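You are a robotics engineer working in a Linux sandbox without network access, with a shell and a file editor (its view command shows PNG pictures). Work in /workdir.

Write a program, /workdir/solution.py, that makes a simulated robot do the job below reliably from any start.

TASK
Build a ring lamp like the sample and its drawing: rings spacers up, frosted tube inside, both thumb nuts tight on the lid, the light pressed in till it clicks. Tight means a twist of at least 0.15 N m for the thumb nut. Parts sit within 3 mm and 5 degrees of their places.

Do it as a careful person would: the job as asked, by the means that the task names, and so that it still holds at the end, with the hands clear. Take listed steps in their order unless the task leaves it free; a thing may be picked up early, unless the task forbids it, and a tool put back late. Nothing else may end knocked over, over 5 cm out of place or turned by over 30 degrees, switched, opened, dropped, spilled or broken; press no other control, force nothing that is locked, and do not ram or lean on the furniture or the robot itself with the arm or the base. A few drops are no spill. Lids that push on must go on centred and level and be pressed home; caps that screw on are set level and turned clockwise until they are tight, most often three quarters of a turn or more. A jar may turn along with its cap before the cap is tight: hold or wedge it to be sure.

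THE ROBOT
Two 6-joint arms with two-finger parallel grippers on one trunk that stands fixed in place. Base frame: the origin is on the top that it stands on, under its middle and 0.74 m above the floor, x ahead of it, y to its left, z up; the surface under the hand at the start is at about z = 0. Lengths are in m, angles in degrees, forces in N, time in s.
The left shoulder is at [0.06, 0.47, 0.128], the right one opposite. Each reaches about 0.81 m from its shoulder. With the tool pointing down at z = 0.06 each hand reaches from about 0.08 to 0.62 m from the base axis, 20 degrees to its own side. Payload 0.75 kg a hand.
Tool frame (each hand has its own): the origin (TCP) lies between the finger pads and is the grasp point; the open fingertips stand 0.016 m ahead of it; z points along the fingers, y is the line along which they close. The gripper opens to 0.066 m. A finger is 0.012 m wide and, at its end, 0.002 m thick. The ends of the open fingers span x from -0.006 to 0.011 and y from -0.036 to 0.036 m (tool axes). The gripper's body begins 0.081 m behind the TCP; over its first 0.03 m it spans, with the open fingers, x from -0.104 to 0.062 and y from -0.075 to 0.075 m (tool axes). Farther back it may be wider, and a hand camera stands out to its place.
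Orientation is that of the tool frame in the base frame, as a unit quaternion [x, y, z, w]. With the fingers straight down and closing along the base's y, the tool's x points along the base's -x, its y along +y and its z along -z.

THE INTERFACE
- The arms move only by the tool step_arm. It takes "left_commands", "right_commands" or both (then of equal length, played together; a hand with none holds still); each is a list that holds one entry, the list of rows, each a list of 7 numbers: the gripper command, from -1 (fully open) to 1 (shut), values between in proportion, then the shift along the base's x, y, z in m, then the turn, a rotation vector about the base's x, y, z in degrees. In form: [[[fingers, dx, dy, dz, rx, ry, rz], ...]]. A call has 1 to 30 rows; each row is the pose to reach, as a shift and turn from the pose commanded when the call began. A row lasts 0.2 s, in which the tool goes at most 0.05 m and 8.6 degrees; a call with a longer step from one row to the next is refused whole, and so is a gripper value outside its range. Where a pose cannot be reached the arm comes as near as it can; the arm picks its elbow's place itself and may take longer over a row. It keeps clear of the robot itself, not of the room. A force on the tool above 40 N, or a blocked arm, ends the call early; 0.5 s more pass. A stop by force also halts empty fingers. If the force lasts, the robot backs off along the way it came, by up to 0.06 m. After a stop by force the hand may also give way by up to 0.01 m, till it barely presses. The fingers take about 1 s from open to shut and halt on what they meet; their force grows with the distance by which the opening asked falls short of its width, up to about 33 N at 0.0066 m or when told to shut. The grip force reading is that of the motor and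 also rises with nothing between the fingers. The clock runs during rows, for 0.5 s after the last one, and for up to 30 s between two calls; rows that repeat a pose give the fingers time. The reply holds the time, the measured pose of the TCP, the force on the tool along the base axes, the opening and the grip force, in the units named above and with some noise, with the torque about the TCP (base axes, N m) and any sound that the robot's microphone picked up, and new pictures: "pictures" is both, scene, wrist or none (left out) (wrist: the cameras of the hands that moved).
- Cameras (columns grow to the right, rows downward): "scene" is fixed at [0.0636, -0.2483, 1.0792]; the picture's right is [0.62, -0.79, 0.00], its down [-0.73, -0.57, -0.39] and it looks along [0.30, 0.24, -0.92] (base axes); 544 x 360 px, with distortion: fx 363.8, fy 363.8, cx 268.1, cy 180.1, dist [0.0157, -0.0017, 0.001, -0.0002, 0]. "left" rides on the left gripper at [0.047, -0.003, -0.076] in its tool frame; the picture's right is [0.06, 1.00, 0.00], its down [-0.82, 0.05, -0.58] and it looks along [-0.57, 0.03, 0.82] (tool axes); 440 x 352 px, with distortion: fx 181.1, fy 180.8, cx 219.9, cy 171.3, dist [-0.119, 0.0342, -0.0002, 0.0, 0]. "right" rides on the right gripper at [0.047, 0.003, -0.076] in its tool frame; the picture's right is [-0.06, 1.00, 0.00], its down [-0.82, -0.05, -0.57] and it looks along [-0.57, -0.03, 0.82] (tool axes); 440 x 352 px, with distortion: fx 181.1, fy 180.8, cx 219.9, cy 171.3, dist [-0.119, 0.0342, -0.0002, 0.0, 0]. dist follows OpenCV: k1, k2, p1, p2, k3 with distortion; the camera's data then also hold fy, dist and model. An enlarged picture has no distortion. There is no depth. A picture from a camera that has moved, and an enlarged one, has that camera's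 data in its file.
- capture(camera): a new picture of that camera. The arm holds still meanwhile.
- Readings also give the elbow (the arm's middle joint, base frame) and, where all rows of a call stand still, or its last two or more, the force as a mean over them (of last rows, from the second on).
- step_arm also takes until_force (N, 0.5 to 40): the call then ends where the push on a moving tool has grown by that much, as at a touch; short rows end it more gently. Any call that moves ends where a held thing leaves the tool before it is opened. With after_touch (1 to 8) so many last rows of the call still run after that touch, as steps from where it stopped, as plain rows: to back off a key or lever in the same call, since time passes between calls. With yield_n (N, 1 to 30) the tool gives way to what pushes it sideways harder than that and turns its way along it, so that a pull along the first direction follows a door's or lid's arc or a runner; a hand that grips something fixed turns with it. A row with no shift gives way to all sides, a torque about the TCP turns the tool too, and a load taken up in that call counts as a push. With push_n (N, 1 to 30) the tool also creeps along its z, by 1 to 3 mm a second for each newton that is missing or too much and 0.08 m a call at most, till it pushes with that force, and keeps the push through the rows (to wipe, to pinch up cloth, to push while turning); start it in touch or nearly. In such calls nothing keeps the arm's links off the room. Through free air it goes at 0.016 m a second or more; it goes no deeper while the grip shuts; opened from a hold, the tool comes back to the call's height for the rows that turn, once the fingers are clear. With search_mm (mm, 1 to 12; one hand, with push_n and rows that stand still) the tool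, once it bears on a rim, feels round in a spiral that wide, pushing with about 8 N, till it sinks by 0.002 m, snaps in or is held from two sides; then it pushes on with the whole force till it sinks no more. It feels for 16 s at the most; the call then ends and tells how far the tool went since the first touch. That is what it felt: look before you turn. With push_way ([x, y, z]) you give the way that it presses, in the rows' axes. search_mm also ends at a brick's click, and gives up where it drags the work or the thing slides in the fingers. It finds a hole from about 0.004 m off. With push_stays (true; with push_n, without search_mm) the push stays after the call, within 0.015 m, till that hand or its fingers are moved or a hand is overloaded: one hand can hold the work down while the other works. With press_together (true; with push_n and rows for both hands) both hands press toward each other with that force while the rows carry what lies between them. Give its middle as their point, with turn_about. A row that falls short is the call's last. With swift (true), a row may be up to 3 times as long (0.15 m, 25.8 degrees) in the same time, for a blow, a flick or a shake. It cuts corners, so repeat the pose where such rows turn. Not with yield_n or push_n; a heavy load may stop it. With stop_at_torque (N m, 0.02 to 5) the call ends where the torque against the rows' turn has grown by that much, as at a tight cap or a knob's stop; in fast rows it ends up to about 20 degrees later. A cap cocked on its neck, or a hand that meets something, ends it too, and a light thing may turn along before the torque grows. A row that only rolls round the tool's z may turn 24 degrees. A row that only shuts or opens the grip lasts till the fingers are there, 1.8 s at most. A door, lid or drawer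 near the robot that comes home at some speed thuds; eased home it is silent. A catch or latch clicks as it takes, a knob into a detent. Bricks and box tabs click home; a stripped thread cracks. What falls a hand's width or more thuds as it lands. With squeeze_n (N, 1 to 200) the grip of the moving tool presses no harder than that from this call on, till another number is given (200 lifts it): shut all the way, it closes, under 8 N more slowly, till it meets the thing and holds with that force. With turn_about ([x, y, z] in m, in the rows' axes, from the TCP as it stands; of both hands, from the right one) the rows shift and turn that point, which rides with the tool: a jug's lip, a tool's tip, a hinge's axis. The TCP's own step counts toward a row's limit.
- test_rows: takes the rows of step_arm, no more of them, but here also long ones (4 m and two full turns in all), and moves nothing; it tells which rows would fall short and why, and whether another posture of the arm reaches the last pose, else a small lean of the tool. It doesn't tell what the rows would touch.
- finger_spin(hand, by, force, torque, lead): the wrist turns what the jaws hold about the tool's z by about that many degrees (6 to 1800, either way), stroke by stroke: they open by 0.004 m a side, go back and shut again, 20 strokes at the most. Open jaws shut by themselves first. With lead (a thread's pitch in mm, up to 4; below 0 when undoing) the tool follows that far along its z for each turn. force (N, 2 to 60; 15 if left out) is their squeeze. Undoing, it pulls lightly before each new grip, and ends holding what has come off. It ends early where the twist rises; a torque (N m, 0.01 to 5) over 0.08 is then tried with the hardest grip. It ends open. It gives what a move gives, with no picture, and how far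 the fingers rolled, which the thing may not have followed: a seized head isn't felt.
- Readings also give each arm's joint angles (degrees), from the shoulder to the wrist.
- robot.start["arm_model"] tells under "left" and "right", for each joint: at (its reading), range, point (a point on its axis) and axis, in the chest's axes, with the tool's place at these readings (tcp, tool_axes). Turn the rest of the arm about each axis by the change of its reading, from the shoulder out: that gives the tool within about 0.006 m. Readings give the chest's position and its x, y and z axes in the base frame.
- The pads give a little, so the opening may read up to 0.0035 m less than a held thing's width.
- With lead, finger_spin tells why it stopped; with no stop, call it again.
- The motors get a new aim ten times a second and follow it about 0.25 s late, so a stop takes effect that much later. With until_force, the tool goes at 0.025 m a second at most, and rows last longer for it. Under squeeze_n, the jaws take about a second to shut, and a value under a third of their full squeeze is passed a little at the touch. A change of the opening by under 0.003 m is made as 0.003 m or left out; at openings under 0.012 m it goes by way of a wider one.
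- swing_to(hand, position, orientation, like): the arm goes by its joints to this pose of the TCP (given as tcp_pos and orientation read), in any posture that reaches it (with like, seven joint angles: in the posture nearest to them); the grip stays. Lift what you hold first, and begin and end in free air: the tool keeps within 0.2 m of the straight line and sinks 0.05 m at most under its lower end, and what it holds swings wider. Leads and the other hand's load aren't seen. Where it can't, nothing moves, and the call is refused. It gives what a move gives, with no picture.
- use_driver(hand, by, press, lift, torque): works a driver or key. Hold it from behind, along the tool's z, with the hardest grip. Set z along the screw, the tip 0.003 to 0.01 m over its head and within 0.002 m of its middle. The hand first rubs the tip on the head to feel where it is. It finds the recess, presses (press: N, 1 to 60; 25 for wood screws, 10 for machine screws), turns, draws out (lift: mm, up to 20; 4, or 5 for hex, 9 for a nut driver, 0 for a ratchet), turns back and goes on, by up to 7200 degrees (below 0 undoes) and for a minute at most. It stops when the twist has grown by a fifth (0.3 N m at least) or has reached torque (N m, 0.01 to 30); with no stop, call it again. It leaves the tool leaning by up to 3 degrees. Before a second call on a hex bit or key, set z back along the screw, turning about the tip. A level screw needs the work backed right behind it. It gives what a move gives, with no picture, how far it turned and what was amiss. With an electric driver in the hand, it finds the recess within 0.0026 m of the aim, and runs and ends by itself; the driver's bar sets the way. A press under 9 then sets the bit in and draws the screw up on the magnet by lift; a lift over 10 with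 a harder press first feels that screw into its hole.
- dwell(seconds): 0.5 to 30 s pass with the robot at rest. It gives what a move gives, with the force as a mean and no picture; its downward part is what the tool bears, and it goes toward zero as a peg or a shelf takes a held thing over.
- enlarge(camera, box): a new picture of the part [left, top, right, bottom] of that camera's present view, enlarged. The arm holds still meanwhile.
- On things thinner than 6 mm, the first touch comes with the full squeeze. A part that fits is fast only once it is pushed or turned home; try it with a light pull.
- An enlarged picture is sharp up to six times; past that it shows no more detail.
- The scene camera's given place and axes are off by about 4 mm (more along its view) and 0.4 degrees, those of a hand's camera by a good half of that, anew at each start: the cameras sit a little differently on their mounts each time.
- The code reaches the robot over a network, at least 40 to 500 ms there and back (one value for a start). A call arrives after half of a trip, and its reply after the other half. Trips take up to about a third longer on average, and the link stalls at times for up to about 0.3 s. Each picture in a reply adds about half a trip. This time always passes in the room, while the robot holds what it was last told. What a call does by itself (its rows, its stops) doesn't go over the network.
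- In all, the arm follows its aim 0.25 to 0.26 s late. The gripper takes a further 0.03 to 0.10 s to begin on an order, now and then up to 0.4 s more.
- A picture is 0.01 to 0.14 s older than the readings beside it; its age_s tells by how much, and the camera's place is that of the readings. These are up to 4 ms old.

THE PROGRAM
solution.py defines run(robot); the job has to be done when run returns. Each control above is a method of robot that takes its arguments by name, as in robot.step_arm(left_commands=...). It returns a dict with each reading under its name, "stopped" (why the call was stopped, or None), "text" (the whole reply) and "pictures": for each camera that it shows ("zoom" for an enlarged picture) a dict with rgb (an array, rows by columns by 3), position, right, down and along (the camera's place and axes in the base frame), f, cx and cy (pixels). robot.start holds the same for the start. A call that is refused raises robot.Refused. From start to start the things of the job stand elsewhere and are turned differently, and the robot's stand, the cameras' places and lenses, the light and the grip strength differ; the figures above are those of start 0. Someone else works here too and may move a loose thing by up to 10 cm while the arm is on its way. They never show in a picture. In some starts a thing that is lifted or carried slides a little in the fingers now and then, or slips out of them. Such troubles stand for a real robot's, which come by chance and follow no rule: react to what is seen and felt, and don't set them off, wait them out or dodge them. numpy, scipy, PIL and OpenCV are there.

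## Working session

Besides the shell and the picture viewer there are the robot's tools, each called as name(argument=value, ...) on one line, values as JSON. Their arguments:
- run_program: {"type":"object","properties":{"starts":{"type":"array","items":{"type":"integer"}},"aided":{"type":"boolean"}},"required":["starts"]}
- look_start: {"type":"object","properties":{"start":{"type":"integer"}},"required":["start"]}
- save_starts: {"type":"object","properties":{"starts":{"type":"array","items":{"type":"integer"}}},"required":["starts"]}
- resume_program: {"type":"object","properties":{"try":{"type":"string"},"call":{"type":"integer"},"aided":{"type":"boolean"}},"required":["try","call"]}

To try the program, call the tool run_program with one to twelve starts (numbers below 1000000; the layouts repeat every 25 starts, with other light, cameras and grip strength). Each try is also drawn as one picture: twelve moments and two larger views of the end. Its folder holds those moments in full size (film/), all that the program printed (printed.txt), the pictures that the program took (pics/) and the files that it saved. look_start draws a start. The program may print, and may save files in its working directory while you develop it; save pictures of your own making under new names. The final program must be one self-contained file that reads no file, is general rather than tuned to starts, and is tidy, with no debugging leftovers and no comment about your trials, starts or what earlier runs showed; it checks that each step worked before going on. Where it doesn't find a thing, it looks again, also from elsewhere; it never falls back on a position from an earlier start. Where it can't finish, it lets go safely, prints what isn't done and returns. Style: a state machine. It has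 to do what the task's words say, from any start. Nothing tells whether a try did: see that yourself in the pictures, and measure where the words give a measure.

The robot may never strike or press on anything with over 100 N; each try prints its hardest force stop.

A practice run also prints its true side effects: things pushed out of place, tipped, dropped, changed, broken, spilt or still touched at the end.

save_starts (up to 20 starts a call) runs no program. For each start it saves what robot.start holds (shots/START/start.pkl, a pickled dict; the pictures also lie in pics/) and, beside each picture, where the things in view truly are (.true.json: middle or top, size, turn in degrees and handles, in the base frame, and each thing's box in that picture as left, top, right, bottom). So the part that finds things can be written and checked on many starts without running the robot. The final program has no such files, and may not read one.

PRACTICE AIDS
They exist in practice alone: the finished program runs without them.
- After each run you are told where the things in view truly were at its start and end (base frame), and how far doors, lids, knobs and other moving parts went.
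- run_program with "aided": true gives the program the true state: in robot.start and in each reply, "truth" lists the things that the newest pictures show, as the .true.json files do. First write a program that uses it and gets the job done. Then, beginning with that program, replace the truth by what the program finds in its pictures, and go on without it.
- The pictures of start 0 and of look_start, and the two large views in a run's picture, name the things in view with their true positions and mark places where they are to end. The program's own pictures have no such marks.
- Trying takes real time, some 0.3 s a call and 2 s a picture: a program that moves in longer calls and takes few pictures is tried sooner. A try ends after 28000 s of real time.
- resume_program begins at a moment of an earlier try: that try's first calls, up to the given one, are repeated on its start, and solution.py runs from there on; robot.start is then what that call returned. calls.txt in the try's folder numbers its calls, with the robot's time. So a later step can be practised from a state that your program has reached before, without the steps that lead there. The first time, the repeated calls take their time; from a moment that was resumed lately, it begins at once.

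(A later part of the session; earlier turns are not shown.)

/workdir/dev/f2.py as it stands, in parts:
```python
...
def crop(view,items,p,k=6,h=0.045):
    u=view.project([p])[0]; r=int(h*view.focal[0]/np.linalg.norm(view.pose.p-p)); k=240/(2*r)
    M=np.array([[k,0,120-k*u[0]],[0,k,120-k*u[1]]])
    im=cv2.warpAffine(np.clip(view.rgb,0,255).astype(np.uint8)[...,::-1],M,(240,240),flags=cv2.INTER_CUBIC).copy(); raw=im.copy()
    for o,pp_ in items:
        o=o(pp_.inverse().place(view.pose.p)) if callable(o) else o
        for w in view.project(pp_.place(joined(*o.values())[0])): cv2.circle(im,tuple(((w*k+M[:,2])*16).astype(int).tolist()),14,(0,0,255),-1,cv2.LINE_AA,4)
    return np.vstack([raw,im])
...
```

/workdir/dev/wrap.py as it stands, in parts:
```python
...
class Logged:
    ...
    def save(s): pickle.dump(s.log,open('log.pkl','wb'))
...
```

run_program(starts=[107,233,359,485], aided=false)

```text
start 107: the program ran to its end; ended at 2148 s after 755 calls; force stops 0; side effects: none; picture: runs/058_start107/film.png
truly, at the start (base frame, m): lamp base middle [0.36, 0.002, 0.078], turned -98.0 degrees; frosted tube middle [0.361, -0.486, 0.055], turned -116.0 degrees; lamp lid middle [0.406, 0.506, 0.005], turned 4.0 degrees; small lamp ring middle [0.227, -0.118, 0.007], turned -91.0 degrees; medium lamp ring middle [0.275, 0.33, 0.007], turned -130.0 degrees; large lamp ring middle [0.438, -0.176, 0.007], turned -94.0 degrees; widest lamp ring middle [0.442, 0.174, 0.007], turned 10.0 degrees; widest lamp ring middle [0.239, -0.327, 0.007], turned -126.0 degrees; large lamp ring middle [0.451, 0.389, 0.007], turned -30.0 degrees; medium lamp ring middle [0.534, -0.319, 0.007], turned -102.0 degrees; small lamp ring middle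 [0.287, 0.183, 0.007], turned -155.0 degrees; thumb nut middle [0.252, 0.088, 0.008], turned -113.0 degrees; thumb nut middle [0.215, 0.029, 0.008], turned -113.0 degrees; lamp light middle [0.49, -0.023, 0.018], turned -99.0 degrees
truly, at the end (base frame, m): lamp base middle [0.361, 0.002, 0.078], turned -98.0 degrees; frosted tube middle [0.361, 0.001, 0.081], turned -97.0 degrees; lamp lid middle [0.36, 0.002, 0.142], turned -98.0 degrees; small lamp ring middle [0.361, 0.001, 0.131], turned -98.0 degrees; medium lamp ring middle [0.361, 0.001, 0.117], turned -98.0 degrees; large lamp ring middle [0.361, 0.002, 0.103], turned -99.0 degrees; widest lamp ring middle [0.36, 0.001, 0.089], turned -98.0 degrees; widest lamp ring middle [0.36, 0.002, 0.075], turned -98.0 degrees; large lamp ring middle [0.361, 0.001, 0.061], turned -98.0 degrees; medium lamp ring middle [0.361, 0.001, 0.047], turned -98.0 degrees; small lamp ring middle [0.361, 0.002, 0.033], turned -98.0 degrees; thumb nut middle [0.355, -0.034, 0.155], turned -45.0 degrees; thumb nut middle [0.366, 0.038, 0.155], turned 149.0 degrees; lamp light middle [0.36, 0.002, 0.149], turned -62.0 degrees; large engraved plate middle [0.195, -0.78, 0.064], turned -90.0 degrees; large drilled plate middle [0.327, -0.78, 0.057], turned -90.0 degrees
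Setback: the right arm stopped: stopped in row 7 (right hand): the held thing left the tool; the commanded pose is now the measured one

start 233: the program ran to its end; ended at 1729 s after 654 calls; force stops 0; side effects: none; picture: runs/058_start233/film.png
truly, at the start (base frame, m): lamp base middle [0.368, 0.035, 0.078], turned -92.0 degrees; frosted tube middle [0.41, -0.469, 0.055], turned -96.0 degrees; lamp lid middle [0.236, 0.474, 0.005], turned -13.0 degrees; small lamp ring middle [0.189, -0.142, 0.007], turned -75.0 degrees; medium lamp ring middle [0.275, 0.33, 0.007], turned -130.0 degrees; large lamp ring middle [0.452, -0.139, 0.007], turned -71.0 degrees; widest lamp ring middle [0.43, 0.2, 0.007], turned -20.0 degrees; widest lamp ring middle [0.259, -0.305, 0.007], turned -95.0 degrees; large lamp ring middle [0.44, 0.404, 0.007], turned -41.0 degrees; medium lamp ring middle [0.548, -0.32, 0.007], turned -108.0 degrees; small lamp ring middle [0.22, 0.175, 0.007], turned -161.0 degrees; thumb nut middle [0.192, 0.061, 0.008], turned -129.0 degrees; thumb nut middle [0.24, -0.044, 0.008], turned -79.0 degrees; lamp light middle [0.477, -0.015, 0.018], turned -75.0 degrees
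truly, at the end (base frame, m): lamp base middle [0.369, 0.034, 0.078], turned -94.0 degrees; frosted tube middle [0.369, 0.035, 0.081], turned 90.0 degrees; lamp lid middle [0.369, 0.034, 0.142], turned 86.0 degrees; small lamp ring middle [0.369, 0.034, 0.131], turned -95.0 degrees; medium lamp ring middle [0.369, 0.034, 0.047], turned -95.0 degrees; large lamp ring middle [0.369, 0.035, 0.103], turned -95.0 degrees; widest lamp ring middle [0.369, 0.034, 0.075], turned -94.0 degrees; widest lamp ring middle [0.368, 0.034, 0.089], turned -94.0 degrees; large lamp ring middle [0.369, 0.034, 0.061], turned -94.0 degrees; medium lamp ring middle [0.368, 0.035, 0.117], turned -94.0 degrees; small lamp ring middle [0.369, 0.034, 0.033], turned -94.0 degrees; thumb nut middle [0.372, 0.07, 0.155], turned -146.0 degrees; thumb nut middle [0.366, -0.002, 0.155], turned 60.0 degrees; lamp light middle [0.369, 0.034, 0.149], turned 153.0 degrees; large engraved plate middle [0.195, -0.78, 0.064], turned -90.0 degrees; large drilled plate middle [0.327, -0.78, 0.057], turned -90.0 degrees

start 359: the program ran to its end; ended at 2001 s after 709 calls; force stops 0; side effects: none; picture: runs/058_start359/film.png
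truly, at the start (base frame, m): lamp base middle [0.351, 0.009, 0.078], turned -82.0 degrees; frosted tube middle [0.345, -0.435, 0.055], turned -96.0 degrees; lamp lid middle [0.394, 0.473, 0.005], turned -2.0 degrees; small lamp ring middle [0.26, -0.132, 0.007], turned -63.0 degrees; medium lamp ring middle [0.256, 0.33, 0.007], turned -127.0 degrees; large lamp ring middle [0.485, -0.155, 0.007], turned -61.0 degrees; widest lamp ring middle [0.494, 0.191, 0.007], turned -10.0 degrees; widest lamp ring middle [0.212, -0.322, 0.007], turned -114.0 degrees; large lamp ring middle [0.432, 0.368, 0.007], turned -9.0 degrees; medium lamp ring middle [0.464, -0.335, 0.007], turned -83.0 degrees; small lamp ring middle [0.246, 0.18, 0.007], turned -155.0 degrees; thumb nut middle [0.191, 0.058, 0.008], turned -77.0 degrees; thumb nut middle [0.249, 0.021, 0.008], turned -114.0 degrees; lamp light middle [0.477, 0.047, 0.018], turned -81.0 degrees
truly, at the end (base frame, m): lamp base middle [0.351, 0.009, 0.078], turned -82.0 degrees; lamp lid middle [0.351, 0.009, 0.142], turned -82.0 degrees; small lamp ring middle [0.351, 0.009, 0.131], turned -82.0 degrees; medium lamp ring middle [0.352, 0.009, 0.047], turned -83.0 degrees; large lamp ring middle [0.351, 0.01, 0.103], turned 98.0 degrees; widest lamp ring middle [0.351, 0.009, 0.075], turned -83.0 degrees; widest lamp ring middle [0.351, 0.01, 0.089], turned 97.0 degrees; large lamp ring middle [0.352, 0.009, 0.061], turned -82.0 degrees; medium lamp ring middle [0.351, 0.01, 0.117], turned -83.0 degrees; small lamp ring middle [0.351, 0.01, 0.033], turned -83.0 degrees; thumb nut middle [0.347, 0.045, 0.155], turned 86.0 degrees; thumb nut middle [0.356, -0.026, 0.155], turned 76.0 degrees; lamp light middle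 [0.351, 0.009, 0.149], turned -135.0 degrees; large engraved plate middle [0.195, -0.78, 0.064], turned -90.0 degrees; large drilled plate middle [0.327, -0.78, 0.057], turned -90.0 degrees
Setback: the large is not where it was

start 485: the program ran to its end; ended at 1852 s after 663 calls; force stops 0; side effects: none; picture: runs/058_start485/film.png
truly, at the start (base frame, m): lamp base middle [0.362, 0.035, 0.078], turned -89.0 degrees; frosted tube middle [0.37, -0.456, 0.055], turned -89.0 degrees; lamp lid middle [0.334, 0.455, 0.005], turned 4.0 degrees; small lamp ring middle [0.226, -0.073, 0.007], turned -82.0 degrees; medium lamp ring middle [0.173, 0.325, 0.007], turned -112.0 degrees; large lamp ring middle [0.456, -0.179, 0.007], turned -96.0 degrees; widest lamp ring middle [0.433, 0.204, 0.007], turned -14.0 degrees; widest lamp ring middle [0.227, -0.316, 0.007], turned -106.0 degrees; large lamp ring middle [0.472, 0.403, 0.007], turned -56.0 degrees; medium lamp ring middle [0.52, -0.326, 0.007], turned -77.0 degrees; small lamp ring middle [0.264, 0.187, 0.007], turned -165.0 degrees; thumb nut middle [0.2, 0.035, 0.008], turned -58.0 degrees; thumb nut middle [0.259, 0.055, 0.008], turned -89.0 degrees; lamp light middle [0.453, -0.061, 0.018], turned -80.0 degrees
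truly, at the end (base frame, m): lamp base middle [0.364, 0.037, 0.078], turned -87.0 degrees; frosted tube middle [0.363, 0.036, 0.081], turned -130.0 degrees; lamp lid middle [0.363, 0.037, 0.142], turned 92.0 degrees; small lamp ring middle [0.363, 0.037, 0.131], turned -87.0 degrees; medium lamp ring middle [0.364, 0.037, 0.047], turned 93.0 degrees; large lamp ring middle [0.363, 0.037, 0.103], turned -87.0 degrees; widest lamp ring middle [0.364, 0.037, 0.075], turned -88.0 degrees; widest lamp ring middle [0.363, 0.037, 0.089], turned 93.0 degrees; large lamp ring middle [0.364, 0.037, 0.061], turned -88.0 degrees; medium lamp ring middle [0.363, 0.037, 0.117], turned -87.0 degrees; small lamp ring middle [0.364, 0.037, 0.033], turned -87.0 degrees; thumb nut middle [0.362, 0.073, 0.155], turned 71.0 degrees; thumb nut middle [0.365, 0.001, 0.155], turned -104.0 degrees; lamp light middle [0.363, 0.037, 0.149], turned 128.0 degrees; large engraved plate middle [0.195, -0.78, 0.064], turned -90.0 degrees; large drilled plate middle [0.327, -0.78, 0.057], turned -90.0 degrees
```

```bash
cd /workdir && cmp solution.py dev/final_058.py && echo same && ls runs/058_start107 && tail -3 runs/058_start107/calls.txt | cut -c1-400 && grep -c . runs/058_start107/calls.txt && grep -il "snap\|click" runs/058_start*/* 2>/dev/null
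```

```text
same
calls.txt
film
film.png
pics
printed.txt
solution.py
753 2143.0 s step_arm
754 2147.3 s step_arm
755 2148.2 s swing_to
755
runs/058_start107/solution.py
runs/058_start233/solution.py
runs/058_start359/solution.py
runs/058_start485/solution.py
```

run_program(starts=[611,737,863,989,1117,1245], aided=false)

```text
start 611: the program ran to its end; ended at 1834 s after 699 calls; force stops 0; side effects: none; picture: runs/059_start611/film.png
truly, at the start (base frame, m): lamp base middle [0.364, 0.021, 0.078], turned -84.0 degrees; frosted tube middle [0.269, -0.473, 0.055], turned -90.0 degrees; lamp lid middle [0.221, 0.475, 0.005], turned 0.0 degrees; small lamp ring middle [0.207, -0.055, 0.007], turned -93.0 degrees; medium lamp ring middle [0.275, 0.33, 0.007], turned -130.0 degrees; large lamp ring middle [0.474, -0.141, 0.007], turned -76.0 degrees; widest lamp ring middle [0.475, 0.189, 0.007], turned -8.0 degrees; widest lamp ring middle [0.297, -0.31, 0.007], turned -101.0 degrees; large lamp ring middle [0.456, 0.393, 0.007], turned -67.0 degrees; medium lamp ring middle [0.484, -0.32, 0.007], turned -103.0 degrees; small lamp ring middle [0.288, 0.179, 0.007], turned -156.0 degrees; thumb nut middle [0.196, 0.029, 0.008], turned -55.0 degrees; thumb nut middle [0.248, 0.035, 0.008], turned -63.0 degrees; lamp light middle [0.486, 0.031, 0.018], turned -126.0 degrees
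truly, at the end (base frame, m): lamp base middle [0.366, 0.02, 0.078], turned -86.0 degrees; lamp lid middle [0.365, 0.02, 0.142], turned 94.0 degrees; small lamp ring middle [0.365, 0.02, 0.131], turned 94.0 degrees; medium lamp ring middle [0.366, 0.019, 0.047], turned -86.0 degrees; large lamp ring middle [0.366, 0.02, 0.103], turned -86.0 degrees; widest lamp ring middle [0.365, 0.019, 0.075], turned -86.0 degrees; widest lamp ring middle [0.365, 0.019, 0.089], turned -85.0 degrees; large lamp ring middle [0.366, 0.019, 0.061], turned -86.0 degrees; medium lamp ring middle [0.365, 0.02, 0.117], turned -86.0 degrees; small lamp ring middle [0.366, 0.02, 0.033], turned -86.0 degrees; thumb nut middle [0.363, 0.055, 0.155], turned 92.0 degrees; thumb nut middle [0.368, -0.016, 0.155], turned 62.0 degrees; lamp light middle [0.365, 0.02, 0.149], turned -177.0 degrees; large engraved plate middle [0.195, -0.78, 0.064], turned -90.0 degrees; large drilled plate middle [0.327, -0.78, 0.057], turned -90.0 degrees

start 737: the program ran to its end; ended at 2340 s after 823 calls; force stops 0; side effects: none; picture: runs/059_start737/film.png
truly, at the start (base frame, m): lamp base middle [0.356, 0.005, 0.078], turned -102.0 degrees; frosted tube middle [0.384, -0.453, 0.055], turned -77.0 degrees; lamp lid middle [0.23, 0.489, 0.005], turned -43.0 degrees; small lamp ring middle [0.203, -0.124, 0.007], turned -84.0 degrees; medium lamp ring middle [0.19, 0.328, 0.007], turned -153.0 degrees; large lamp ring middle [0.472, -0.175, 0.007], turned -80.0 degrees; widest lamp ring middle [0.476, 0.179, 0.007], turned 9.0 degrees; widest lamp ring middle [0.29, -0.31, 0.007], turned -86.0 degrees; large lamp ring middle [0.481, 0.381, 0.007], turned -34.0 degrees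; medium lamp ring middle [0.512, -0.331, 0.007], turned -93.0 degrees; small lamp ring middle [0.3, 0.16, 0.007], turned -147.0 degrees; thumb nut middle [0.177, -0.008, 0.008], turned -106.0 degrees; thumb nut middle [0.185, 0.06, 0.008], turned -90.0 degrees; lamp light middle [0.49, -0.051, 0.018], turned -70.0 degrees
truly, at the end (base frame, m): lamp base middle [0.359, 0.01, 0.078], turned -97.0 degrees; frosted tube middle [0.358, 0.01, 0.081], turned 141.0 degrees; lamp lid middle [0.358, 0.009, 0.142], turned 82.0 degrees; small lamp ring middle [0.359, 0.01, 0.033], turned -97.0 degrees; medium lamp ring middle [0.359, 0.009, 0.116], turned -98.0 degrees; large lamp ring middle [0.359, 0.01, 0.06], turned 83.0 degrees; widest lamp ring middle [0.359, 0.01, 0.088], turned -97.0 degrees; widest lamp ring middle [0.358, 0.011, 0.074], turned 83.0 degrees; large lamp ring middle [0.358, 0.01, 0.102], turned -98.0 degrees; medium lamp ring middle [0.359, 0.011, 0.047], turned -97.0 degrees; small lamp ring middle [0.359, 0.009, 0.13], turned -98.0 degrees; thumb nut middle [0.354, -0.026, 0.154], turned -12.0 degrees; thumb nut middle [0.363, 0.046, 0.154], turned -75.0 degrees; lamp light middle [0.358, 0.009, 0.148], turned -15.0 degrees; large engraved plate middle [0.195, -0.78, 0.064], turned -90.0 degrees; large drilled plate middle [0.327, -0.78, 0.057], turned -90.0 degrees
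Setback: the right arm stopped: stopped in row 5 (right hand): the held thing left the tool; the commanded pose is now the measured one
Setback: the left arm stopped: stopped in row 5 (left hand): the held thing left the tool; the commanded pose is now the measured one

start 863: the program ran to its end; ended at 1793 s after 681 calls; force stops 0; side effects: none; picture: runs/059_start863/film.png
truly, at the start (base frame, m): lamp base middle [0.356, 0.027, 0.078], turned -100.0 degrees; frosted tube middle [0.388, -0.39, 0.055], turned -97.0 degrees; lamp lid middle [0.296, 0.506, 0.005], turned -41.0 degrees; small lamp ring middle [0.245, -0.129, 0.007], turned -72.0 degrees; medium lamp ring middle [0.196, 0.349, 0.007], turned -104.0 degrees; large lamp ring middle [0.489, -0.142, 0.007], turned -81.0 degrees; widest lamp ring middle [0.43, 0.201, 0.007], turned -17.0 degrees; widest lamp ring middle [0.248, -0.31, 0.007], turned -97.0 degrees; large lamp ring middle [0.483, 0.36, 0.007], turned -23.0 degrees; medium lamp ring middle [0.516, -0.305, 0.007], turned -118.0 degrees; small lamp ring middle [0.18, 0.13, 0.007], turned -157.0 degrees; thumb nut middle [0.203, 0.031, 0.008], turned -120.0 degrees; thumb nut middle [0.257, 0.007, 0.008], turned -120.0 degrees; lamp light middle [0.464, 0.043, 0.018], turned -102.0 degrees
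truly, at the end (base frame, m): lamp base middle [0.357, 0.028, 0.078], turned -99.0 degrees; lamp lid middle [0.358, 0.029, 0.142], turned -99.0 degrees; small lamp ring middle [0.357, 0.028, 0.131], turned -99.0 degrees; medium lamp ring middle [0.358, 0.028, 0.047], turned 80.0 degrees; large lamp ring middle [0.357, 0.028, 0.103], turned -99.0 degrees; widest lamp ring middle [0.357, 0.029, 0.075], turned -99.0 degrees; widest lamp ring middle [0.357, 0.028, 0.089], turned 81.0 degrees; large lamp ring middle [0.358, 0.028, 0.061], turned -99.0 degrees; medium lamp ring middle [0.357, 0.028, 0.117], turned -99.0 degrees; small lamp ring middle [0.358, 0.028, 0.033], turned -99.0 degrees; thumb nut middle [0.363, 0.064, 0.155], turned 24.0 degrees; thumb nut middle [0.352, -0.007, 0.155], turned 21.0 degrees; lamp light middle [0.358, 0.029, 0.149], turned 29.0 degrees; large drilled plate middle [0.327, -0.78, 0.057], turned -90.0 degrees; large engraved plate middle [0.195, -0.78, 0.064], turned -90.0 degrees

start 989: the program ran to its end; ended at 1787 s after 693 calls; force stops 0; side effects: none; picture: runs/059_start989/film.png
truly, at the start (base frame, m): lamp base middle [0.349, 0.024, 0.078], turned -99.0 degrees; frosted tube middle [0.349, -0.474, 0.055], turned -59.0 degrees; lamp lid middle [0.298, 0.478, 0.005], turned -4.0 degrees; small lamp ring middle [0.17, -0.039, 0.007], turned -93.0 degrees; medium lamp ring middle [0.233, 0.328, 0.007], turned -116.0 degrees; large lamp ring middle [0.437, -0.136, 0.007], turned -86.0 degrees; widest lamp ring middle [0.436, 0.198, 0.007], turned -14.0 degrees; widest lamp ring middle [0.21, -0.322, 0.007], turned -113.0 degrees; large lamp ring middle [0.451, 0.41, 0.007], turned -60.0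 degrees; medium lamp ring middle [0.38, -0.335, 0.007], turned -87.0 degrees; small lamp ring middle [0.194, 0.185, 0.007], turned -157.0 degrees; thumb nut middle [0.239, 0.067, 0.008], turned -82.0 degrees; thumb nut middle [0.251, -0.004, 0.008], turned -112.0 degrees; lamp light middle [0.477, -0.009, 0.018], turned -77.0 degrees
truly, at the end (base frame, m): lamp base middle [0.352, 0.023, 0.078], turned -102.0 degrees; frosted tube middle [0.352, 0.023, 0.081], turned 155.0 degrees; lamp lid middle [0.352, 0.023, 0.142], turned -102.0 degrees; small lamp ring middle [0.351, 0.023, 0.131], turned -102.0 degrees; medium lamp ring middle [0.351, 0.023, 0.047], turned -102.0 degrees; large lamp ring middle [0.351, 0.022, 0.103], turned -102.0 degrees; widest lamp ring middle [0.352, 0.022, 0.075], turned -102.0 degrees; widest lamp ring middle [0.351, 0.022, 0.089], turned 78.0 degrees; large lamp ring middle [0.352, 0.023, 0.061], turned -102.0 degrees; medium lamp ring middle [0.351, 0.022, 0.117], turned 79.0 degrees; small lamp ring middle [0.352, 0.023, 0.033], turned -101.0 degrees; thumb nut middle [0.359, 0.058, 0.155], turned 163.0 degrees; thumb nut middle [0.344, -0.012, 0.155], turned 61.0 degrees; lamp light middle [0.352, 0.023, 0.149], turned -96.0 degrees; large engraved plate middle [0.195, -0.78, 0.064], turned -90.0 degrees; large drilled plate middle [0.327, -0.78, 0.057], turned -90.0 degrees

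start 1117: the program ran to its end; ended at 2019 s after 706 calls; force stops 0; side effects: none; picture: runs/059_start1117/film.png
truly, at the start (base frame, m): lamp base middle [0.329, 0.021, 0.078], turned -93.0 degrees; frosted tube middle [0.445, -0.438, 0.055], turned -117.0 degrees; lamp lid middle [0.364, 0.469, 0.005], turned 6.0 degrees; small lamp ring middle [0.263, -0.135, 0.007], turned -91.0 degrees; medium lamp ring middle [0.199, 0.337, 0.007], turned -110.0 degrees; large lamp ring middle [0.47, -0.139, 0.007], turned -68.0 degrees; widest lamp ring middle [0.45, 0.21, 0.007], turned -2.0 degrees; widest lamp ring middle [0.242, -0.312, 0.007], turned -113.0 degrees; large lamp ring middle [0.445, 0.392, 0.007], turned -37.0 degrees; medium lamp ring middle [0.494, -0.308, 0.007], turned -54.0 degrees; small lamp ring middle [0.299, 0.167, 0.007], turned -167.0 degrees; thumb nut middle [0.229, 0.03, 0.008], turned -87.0 degrees; thumb nut middle [0.192, -0.026, 0.008], turned -76.0 degrees; lamp light middle [0.352, -0.078, 0.018], turned -61.0 degrees
truly, at the end (base frame, m): lamp base middle [0.33, 0.021, 0.078], turned -93.0 degrees; frosted tube middle [0.329, 0.02, 0.081], turned -149.0 degrees; lamp lid middle [0.33, 0.021, 0.142], turned 87.0 degrees; small lamp ring middle [0.329, 0.021, 0.131], turned -93.0 degrees; medium lamp ring middle [0.33, 0.022, 0.047], turned 87.0 degrees; large lamp ring middle [0.329, 0.021, 0.103], turned 87.0 degrees; widest lamp ring middle [0.329, 0.021, 0.089], turned -94.0 degrees; widest lamp ring middle [0.329, 0.021, 0.075], turned -93.0 degrees; large lamp ring middle [0.33, 0.021, 0.061], turned 87.0 degrees; medium lamp ring middle [0.329, 0.021, 0.117], turned -93.0 degrees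; small lamp ring middle [0.33, 0.021, 0.033], turned 87.0 degrees; thumb nut middle [0.328, -0.015, 0.155], turned -111.0 degrees; thumb nut middle [0.332, 0.057, 0.155], turned 50.0 degrees; lamp light middle [0.33, 0.021, 0.149], turned -136.0 degrees; large engraved plate middle [0.195, -0.78, 0.064], turned -90.0 degrees; large drilled plate middle [0.327, -0.78, 0.057], turned -90.0 degrees
Setback: the right arm stopped: stopped in row 10 (right hand): the held thing left the tool; the commanded pose is now the measured one

start 1245: the program ran to its end; ended at 1655 s after 415 calls; force stops 0; side effects: none; picture: runs/059_start1245/film.png
truly, at the start (base frame, m): lamp base middle [0.328, 0.031, 0.078], turned -95.0 degrees; frosted tube middle [0.438, -0.445, 0.055], turned -105.0 degrees; lamp lid middle [0.41, 0.506, 0.005], turned -19.0 degrees; small lamp ring middle [0.17, -0.087, 0.007], turned -67.0 degrees; medium lamp ring middle [0.218, 0.336, 0.007], turned -110.0 degrees; large lamp ring middle [0.484, -0.138, 0.007], turned -88.0 degrees; widest lamp ring middle [0.486, 0.201, 0.007], turned -15.0 degrees; widest lamp ring middle [0.208, -0.307, 0.007], turned -101.0 degrees; large lamp ring middle [0.437, 0.382, 0.007], turned -13.0 degrees; medium lamp ring middle [0.378, -0.313, 0.007], turned -113.0 degrees; small lamp ring middle [0.277, 0.177, 0.007], turned -162.0 degrees; thumb nut middle [0.235, 0.086, 0.008], turned -67.0 degrees; thumb nut middle [0.181, 0.062, 0.008], turned -89.0 degrees; lamp light middle [0.471, -0.04, 0.018], turned -99.0 degrees
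truly, at the end (base frame, m): lamp base middle [0.328, 0.031, 0.078], turned -95.0 degrees; frosted tube middle [0.438, -0.445, 0.055], turned -105.0 degrees; lamp lid middle [0.41, 0.506, 0.005], turned -19.0 degrees; small lamp ring middle [0.17, -0.087, 0.007], turned -67.0 degrees; medium lamp ring middle [0.329, 0.031, 0.047], turned -95.0 degrees; large lamp ring middle [0.355, 0.062, 0.141], turned -95.0 degrees; widest lamp ring middle [0.328, 0.032, 0.075], turned -95.0 degrees; widest lamp ring middle [0.329, 0.032, 0.089], turned -95.0 degrees; large lamp ring middle [0.329, 0.031, 0.061], turned -95.0 degrees; medium lamp ring middle [0.378, -0.313, 0.007], turned -113.0 degrees; small lamp ring middle [0.329, 0.031, 0.033], turned 85.0 degrees; thumb nut middle [0.235, 0.086, 0.008], turned -67.0 degrees; thumb nut middle [0.181, 0.062, 0.008], turned -89.0 degrees; lamp light middle [0.318, -0.461, 0.018], turned -159.0 degrees; large engraved plate middle [0.195, -0.78, 0.064], turned -90.0 degrees; large drilled plate middle [0.327, -0.78, 0.057], turned -90.0 degrees
Setback: the left arm stopped: stopped in row 10 (left hand): the held thing left the tool; the commanded pose is now the measured one
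Setback: the right arm stopped: stopped in row 16 (right hand): the held thing left the tool; the commanded pose is now the measured one
Setback: the large is not in its place
Setback: no large is to be seen
Setback: the large is not in its place
Setback: no large is to be seen
Setback: the large is not in its place
Setback: no large is to be seen
Not done: these parts are not in place: large, medium, small, tube, lid, nut, nut, light
```

```bash
cd /workdir && cmp solution.py dev/final_058.py && cmp solution.py runs/059_start1245/solution.py && echo same; ls runs/059_start1245/pics | grep png | tail -130 | tr '\n' ' ' | cut -c1-2500; python - <<'E'
from PIL import Image
import glob
ds=['058_start107','058_start233','058_start359','058_start485','059_start611','059_start737','059_start863','059_start989','059_start1117']
out=Image.new('RGB',(3*440,3*330))
for i,d in enumerate(ds):
    im=Image.open(f'runs/{d}/film.png').convert('RGB').crop((960,400,1280,600))
    fs=sorted(glob.glob(f'runs/{d}/film/*'))
    im=Image.open(fs[-1]).convert('RGB')
    if i==0: print(fs[-3:],im.size)
    out.paste(im.resize((440,330)),(440*(i%3),330*(i//3)))
out.save('out/ends_058_059.png')
E
```

```text
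same
197_right.png 200_right.png 205_left.png 207_left.png 209_left.png 210_left.png 220_left.png 225_left.png 227_left.png 230_left.png 231_left.png 234_left.png 235_left.png 242_left.png 246_left.png 248_left.png 252_left.png 253_left.png 256_right.png 257_right.png 258_right.png 259_right.png 268_right.png 273_right.png 275_right.png 277_right.png 279_right.png 282_right.png 284_right.png 287_right.png 288_right.png 290_right.png 292_right.png 299_right.png 307_right.png 308_right.png 316_left.png 317_left.png 318_left.png 319_left.png 320_left.png 321_left.png 322_left.png 323_left.png 324_left.png 325_left.png 326_left.png 328_left.png 329_left.png 330_left.png 333_left.png 337_right.png 338_right.png 339_right.png 341_right.png 342_right.png 343_right.png 344_right.png 345_right.png 346_right.png 347_right.png 348_right.png 349_right.png 350_right.png 351_right.png 355_right.png 363_right.png 364_right.png 372_left.png 373_left.png 374_left.png 375_left.png 376_left.png 377_left.png 378_left.png 379_left.png 380_left.png 381_left.png 383_left.png 384_left.png 385_left.png 386_left.png 389_left.png 393_right.png 394_right.png 395_right.png 396_right.png 397_right.png 399_right.png 400_right.png 401_right.png 402_right.png 403_right.png 404_right.png 405_right.png 406_right.png 407_right.png 410_right.png 419_right.png 420_right.png 427_left.png 428_left.png 429_left.png 430_left.png 431_left.png 432_left.png 434_left.png 435_left.png 436_left.png 437_left.png 438_left.png 439_left.png 440_left.png 441_left.png 444_left.png 448_right.png 449_right.png 450_right.png 451_right.png 453_right.png 454_right.png 455_right.png 456_right.png 457_right.png 458_right.png 459_right.png 460_right.png 461_right.png 462_right.png 465_right.png 
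['runs/058_start107/film/09_1544s.png', 'runs/058_start107/film/10_1812s.png', 'runs/058_start107/film/11_2148s.png'] (640, 400)
```

View /workdir/runs/059_start1245/film.png

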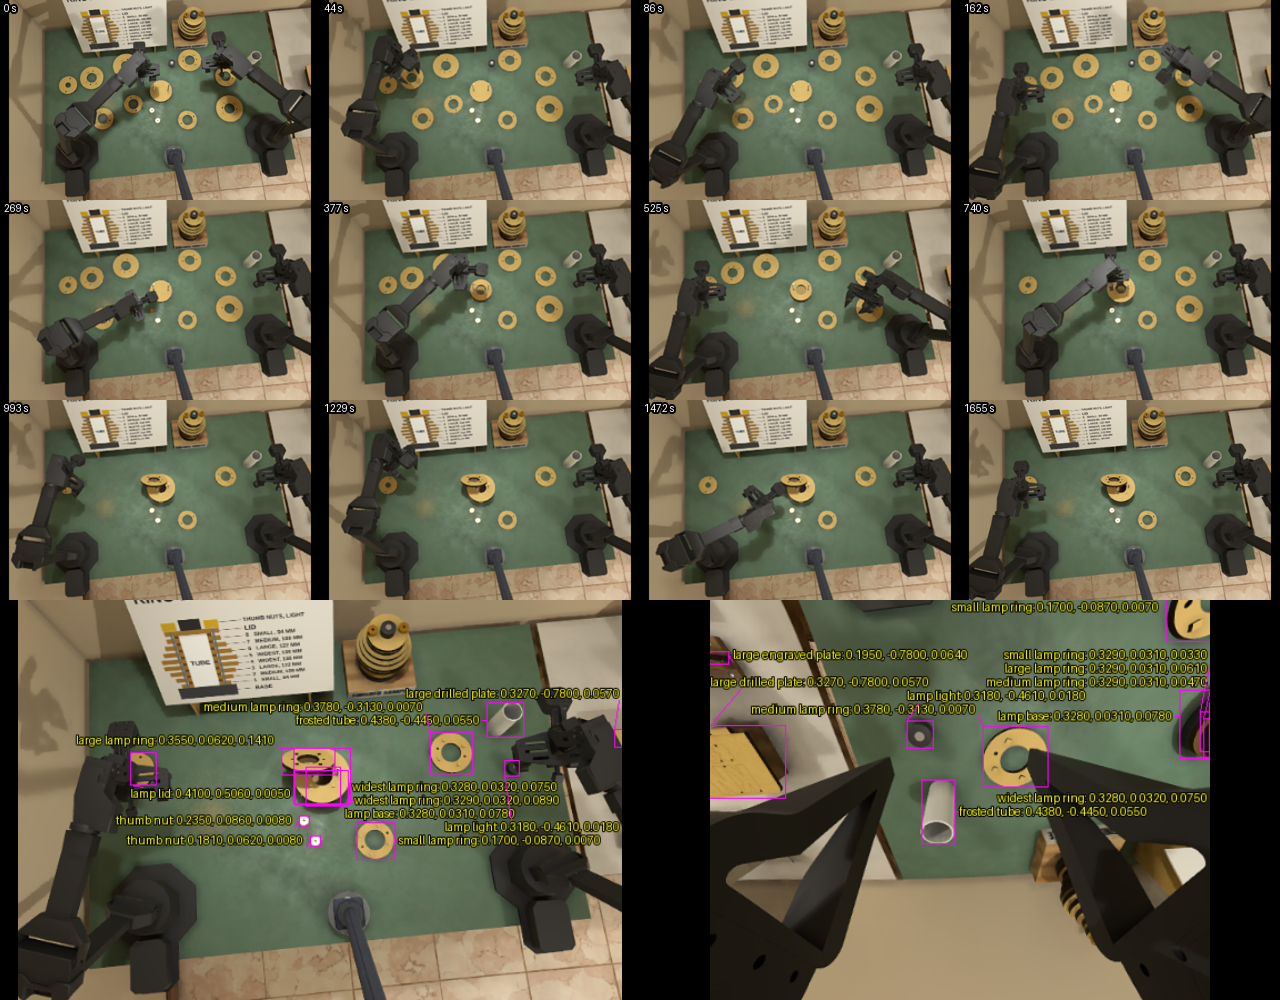

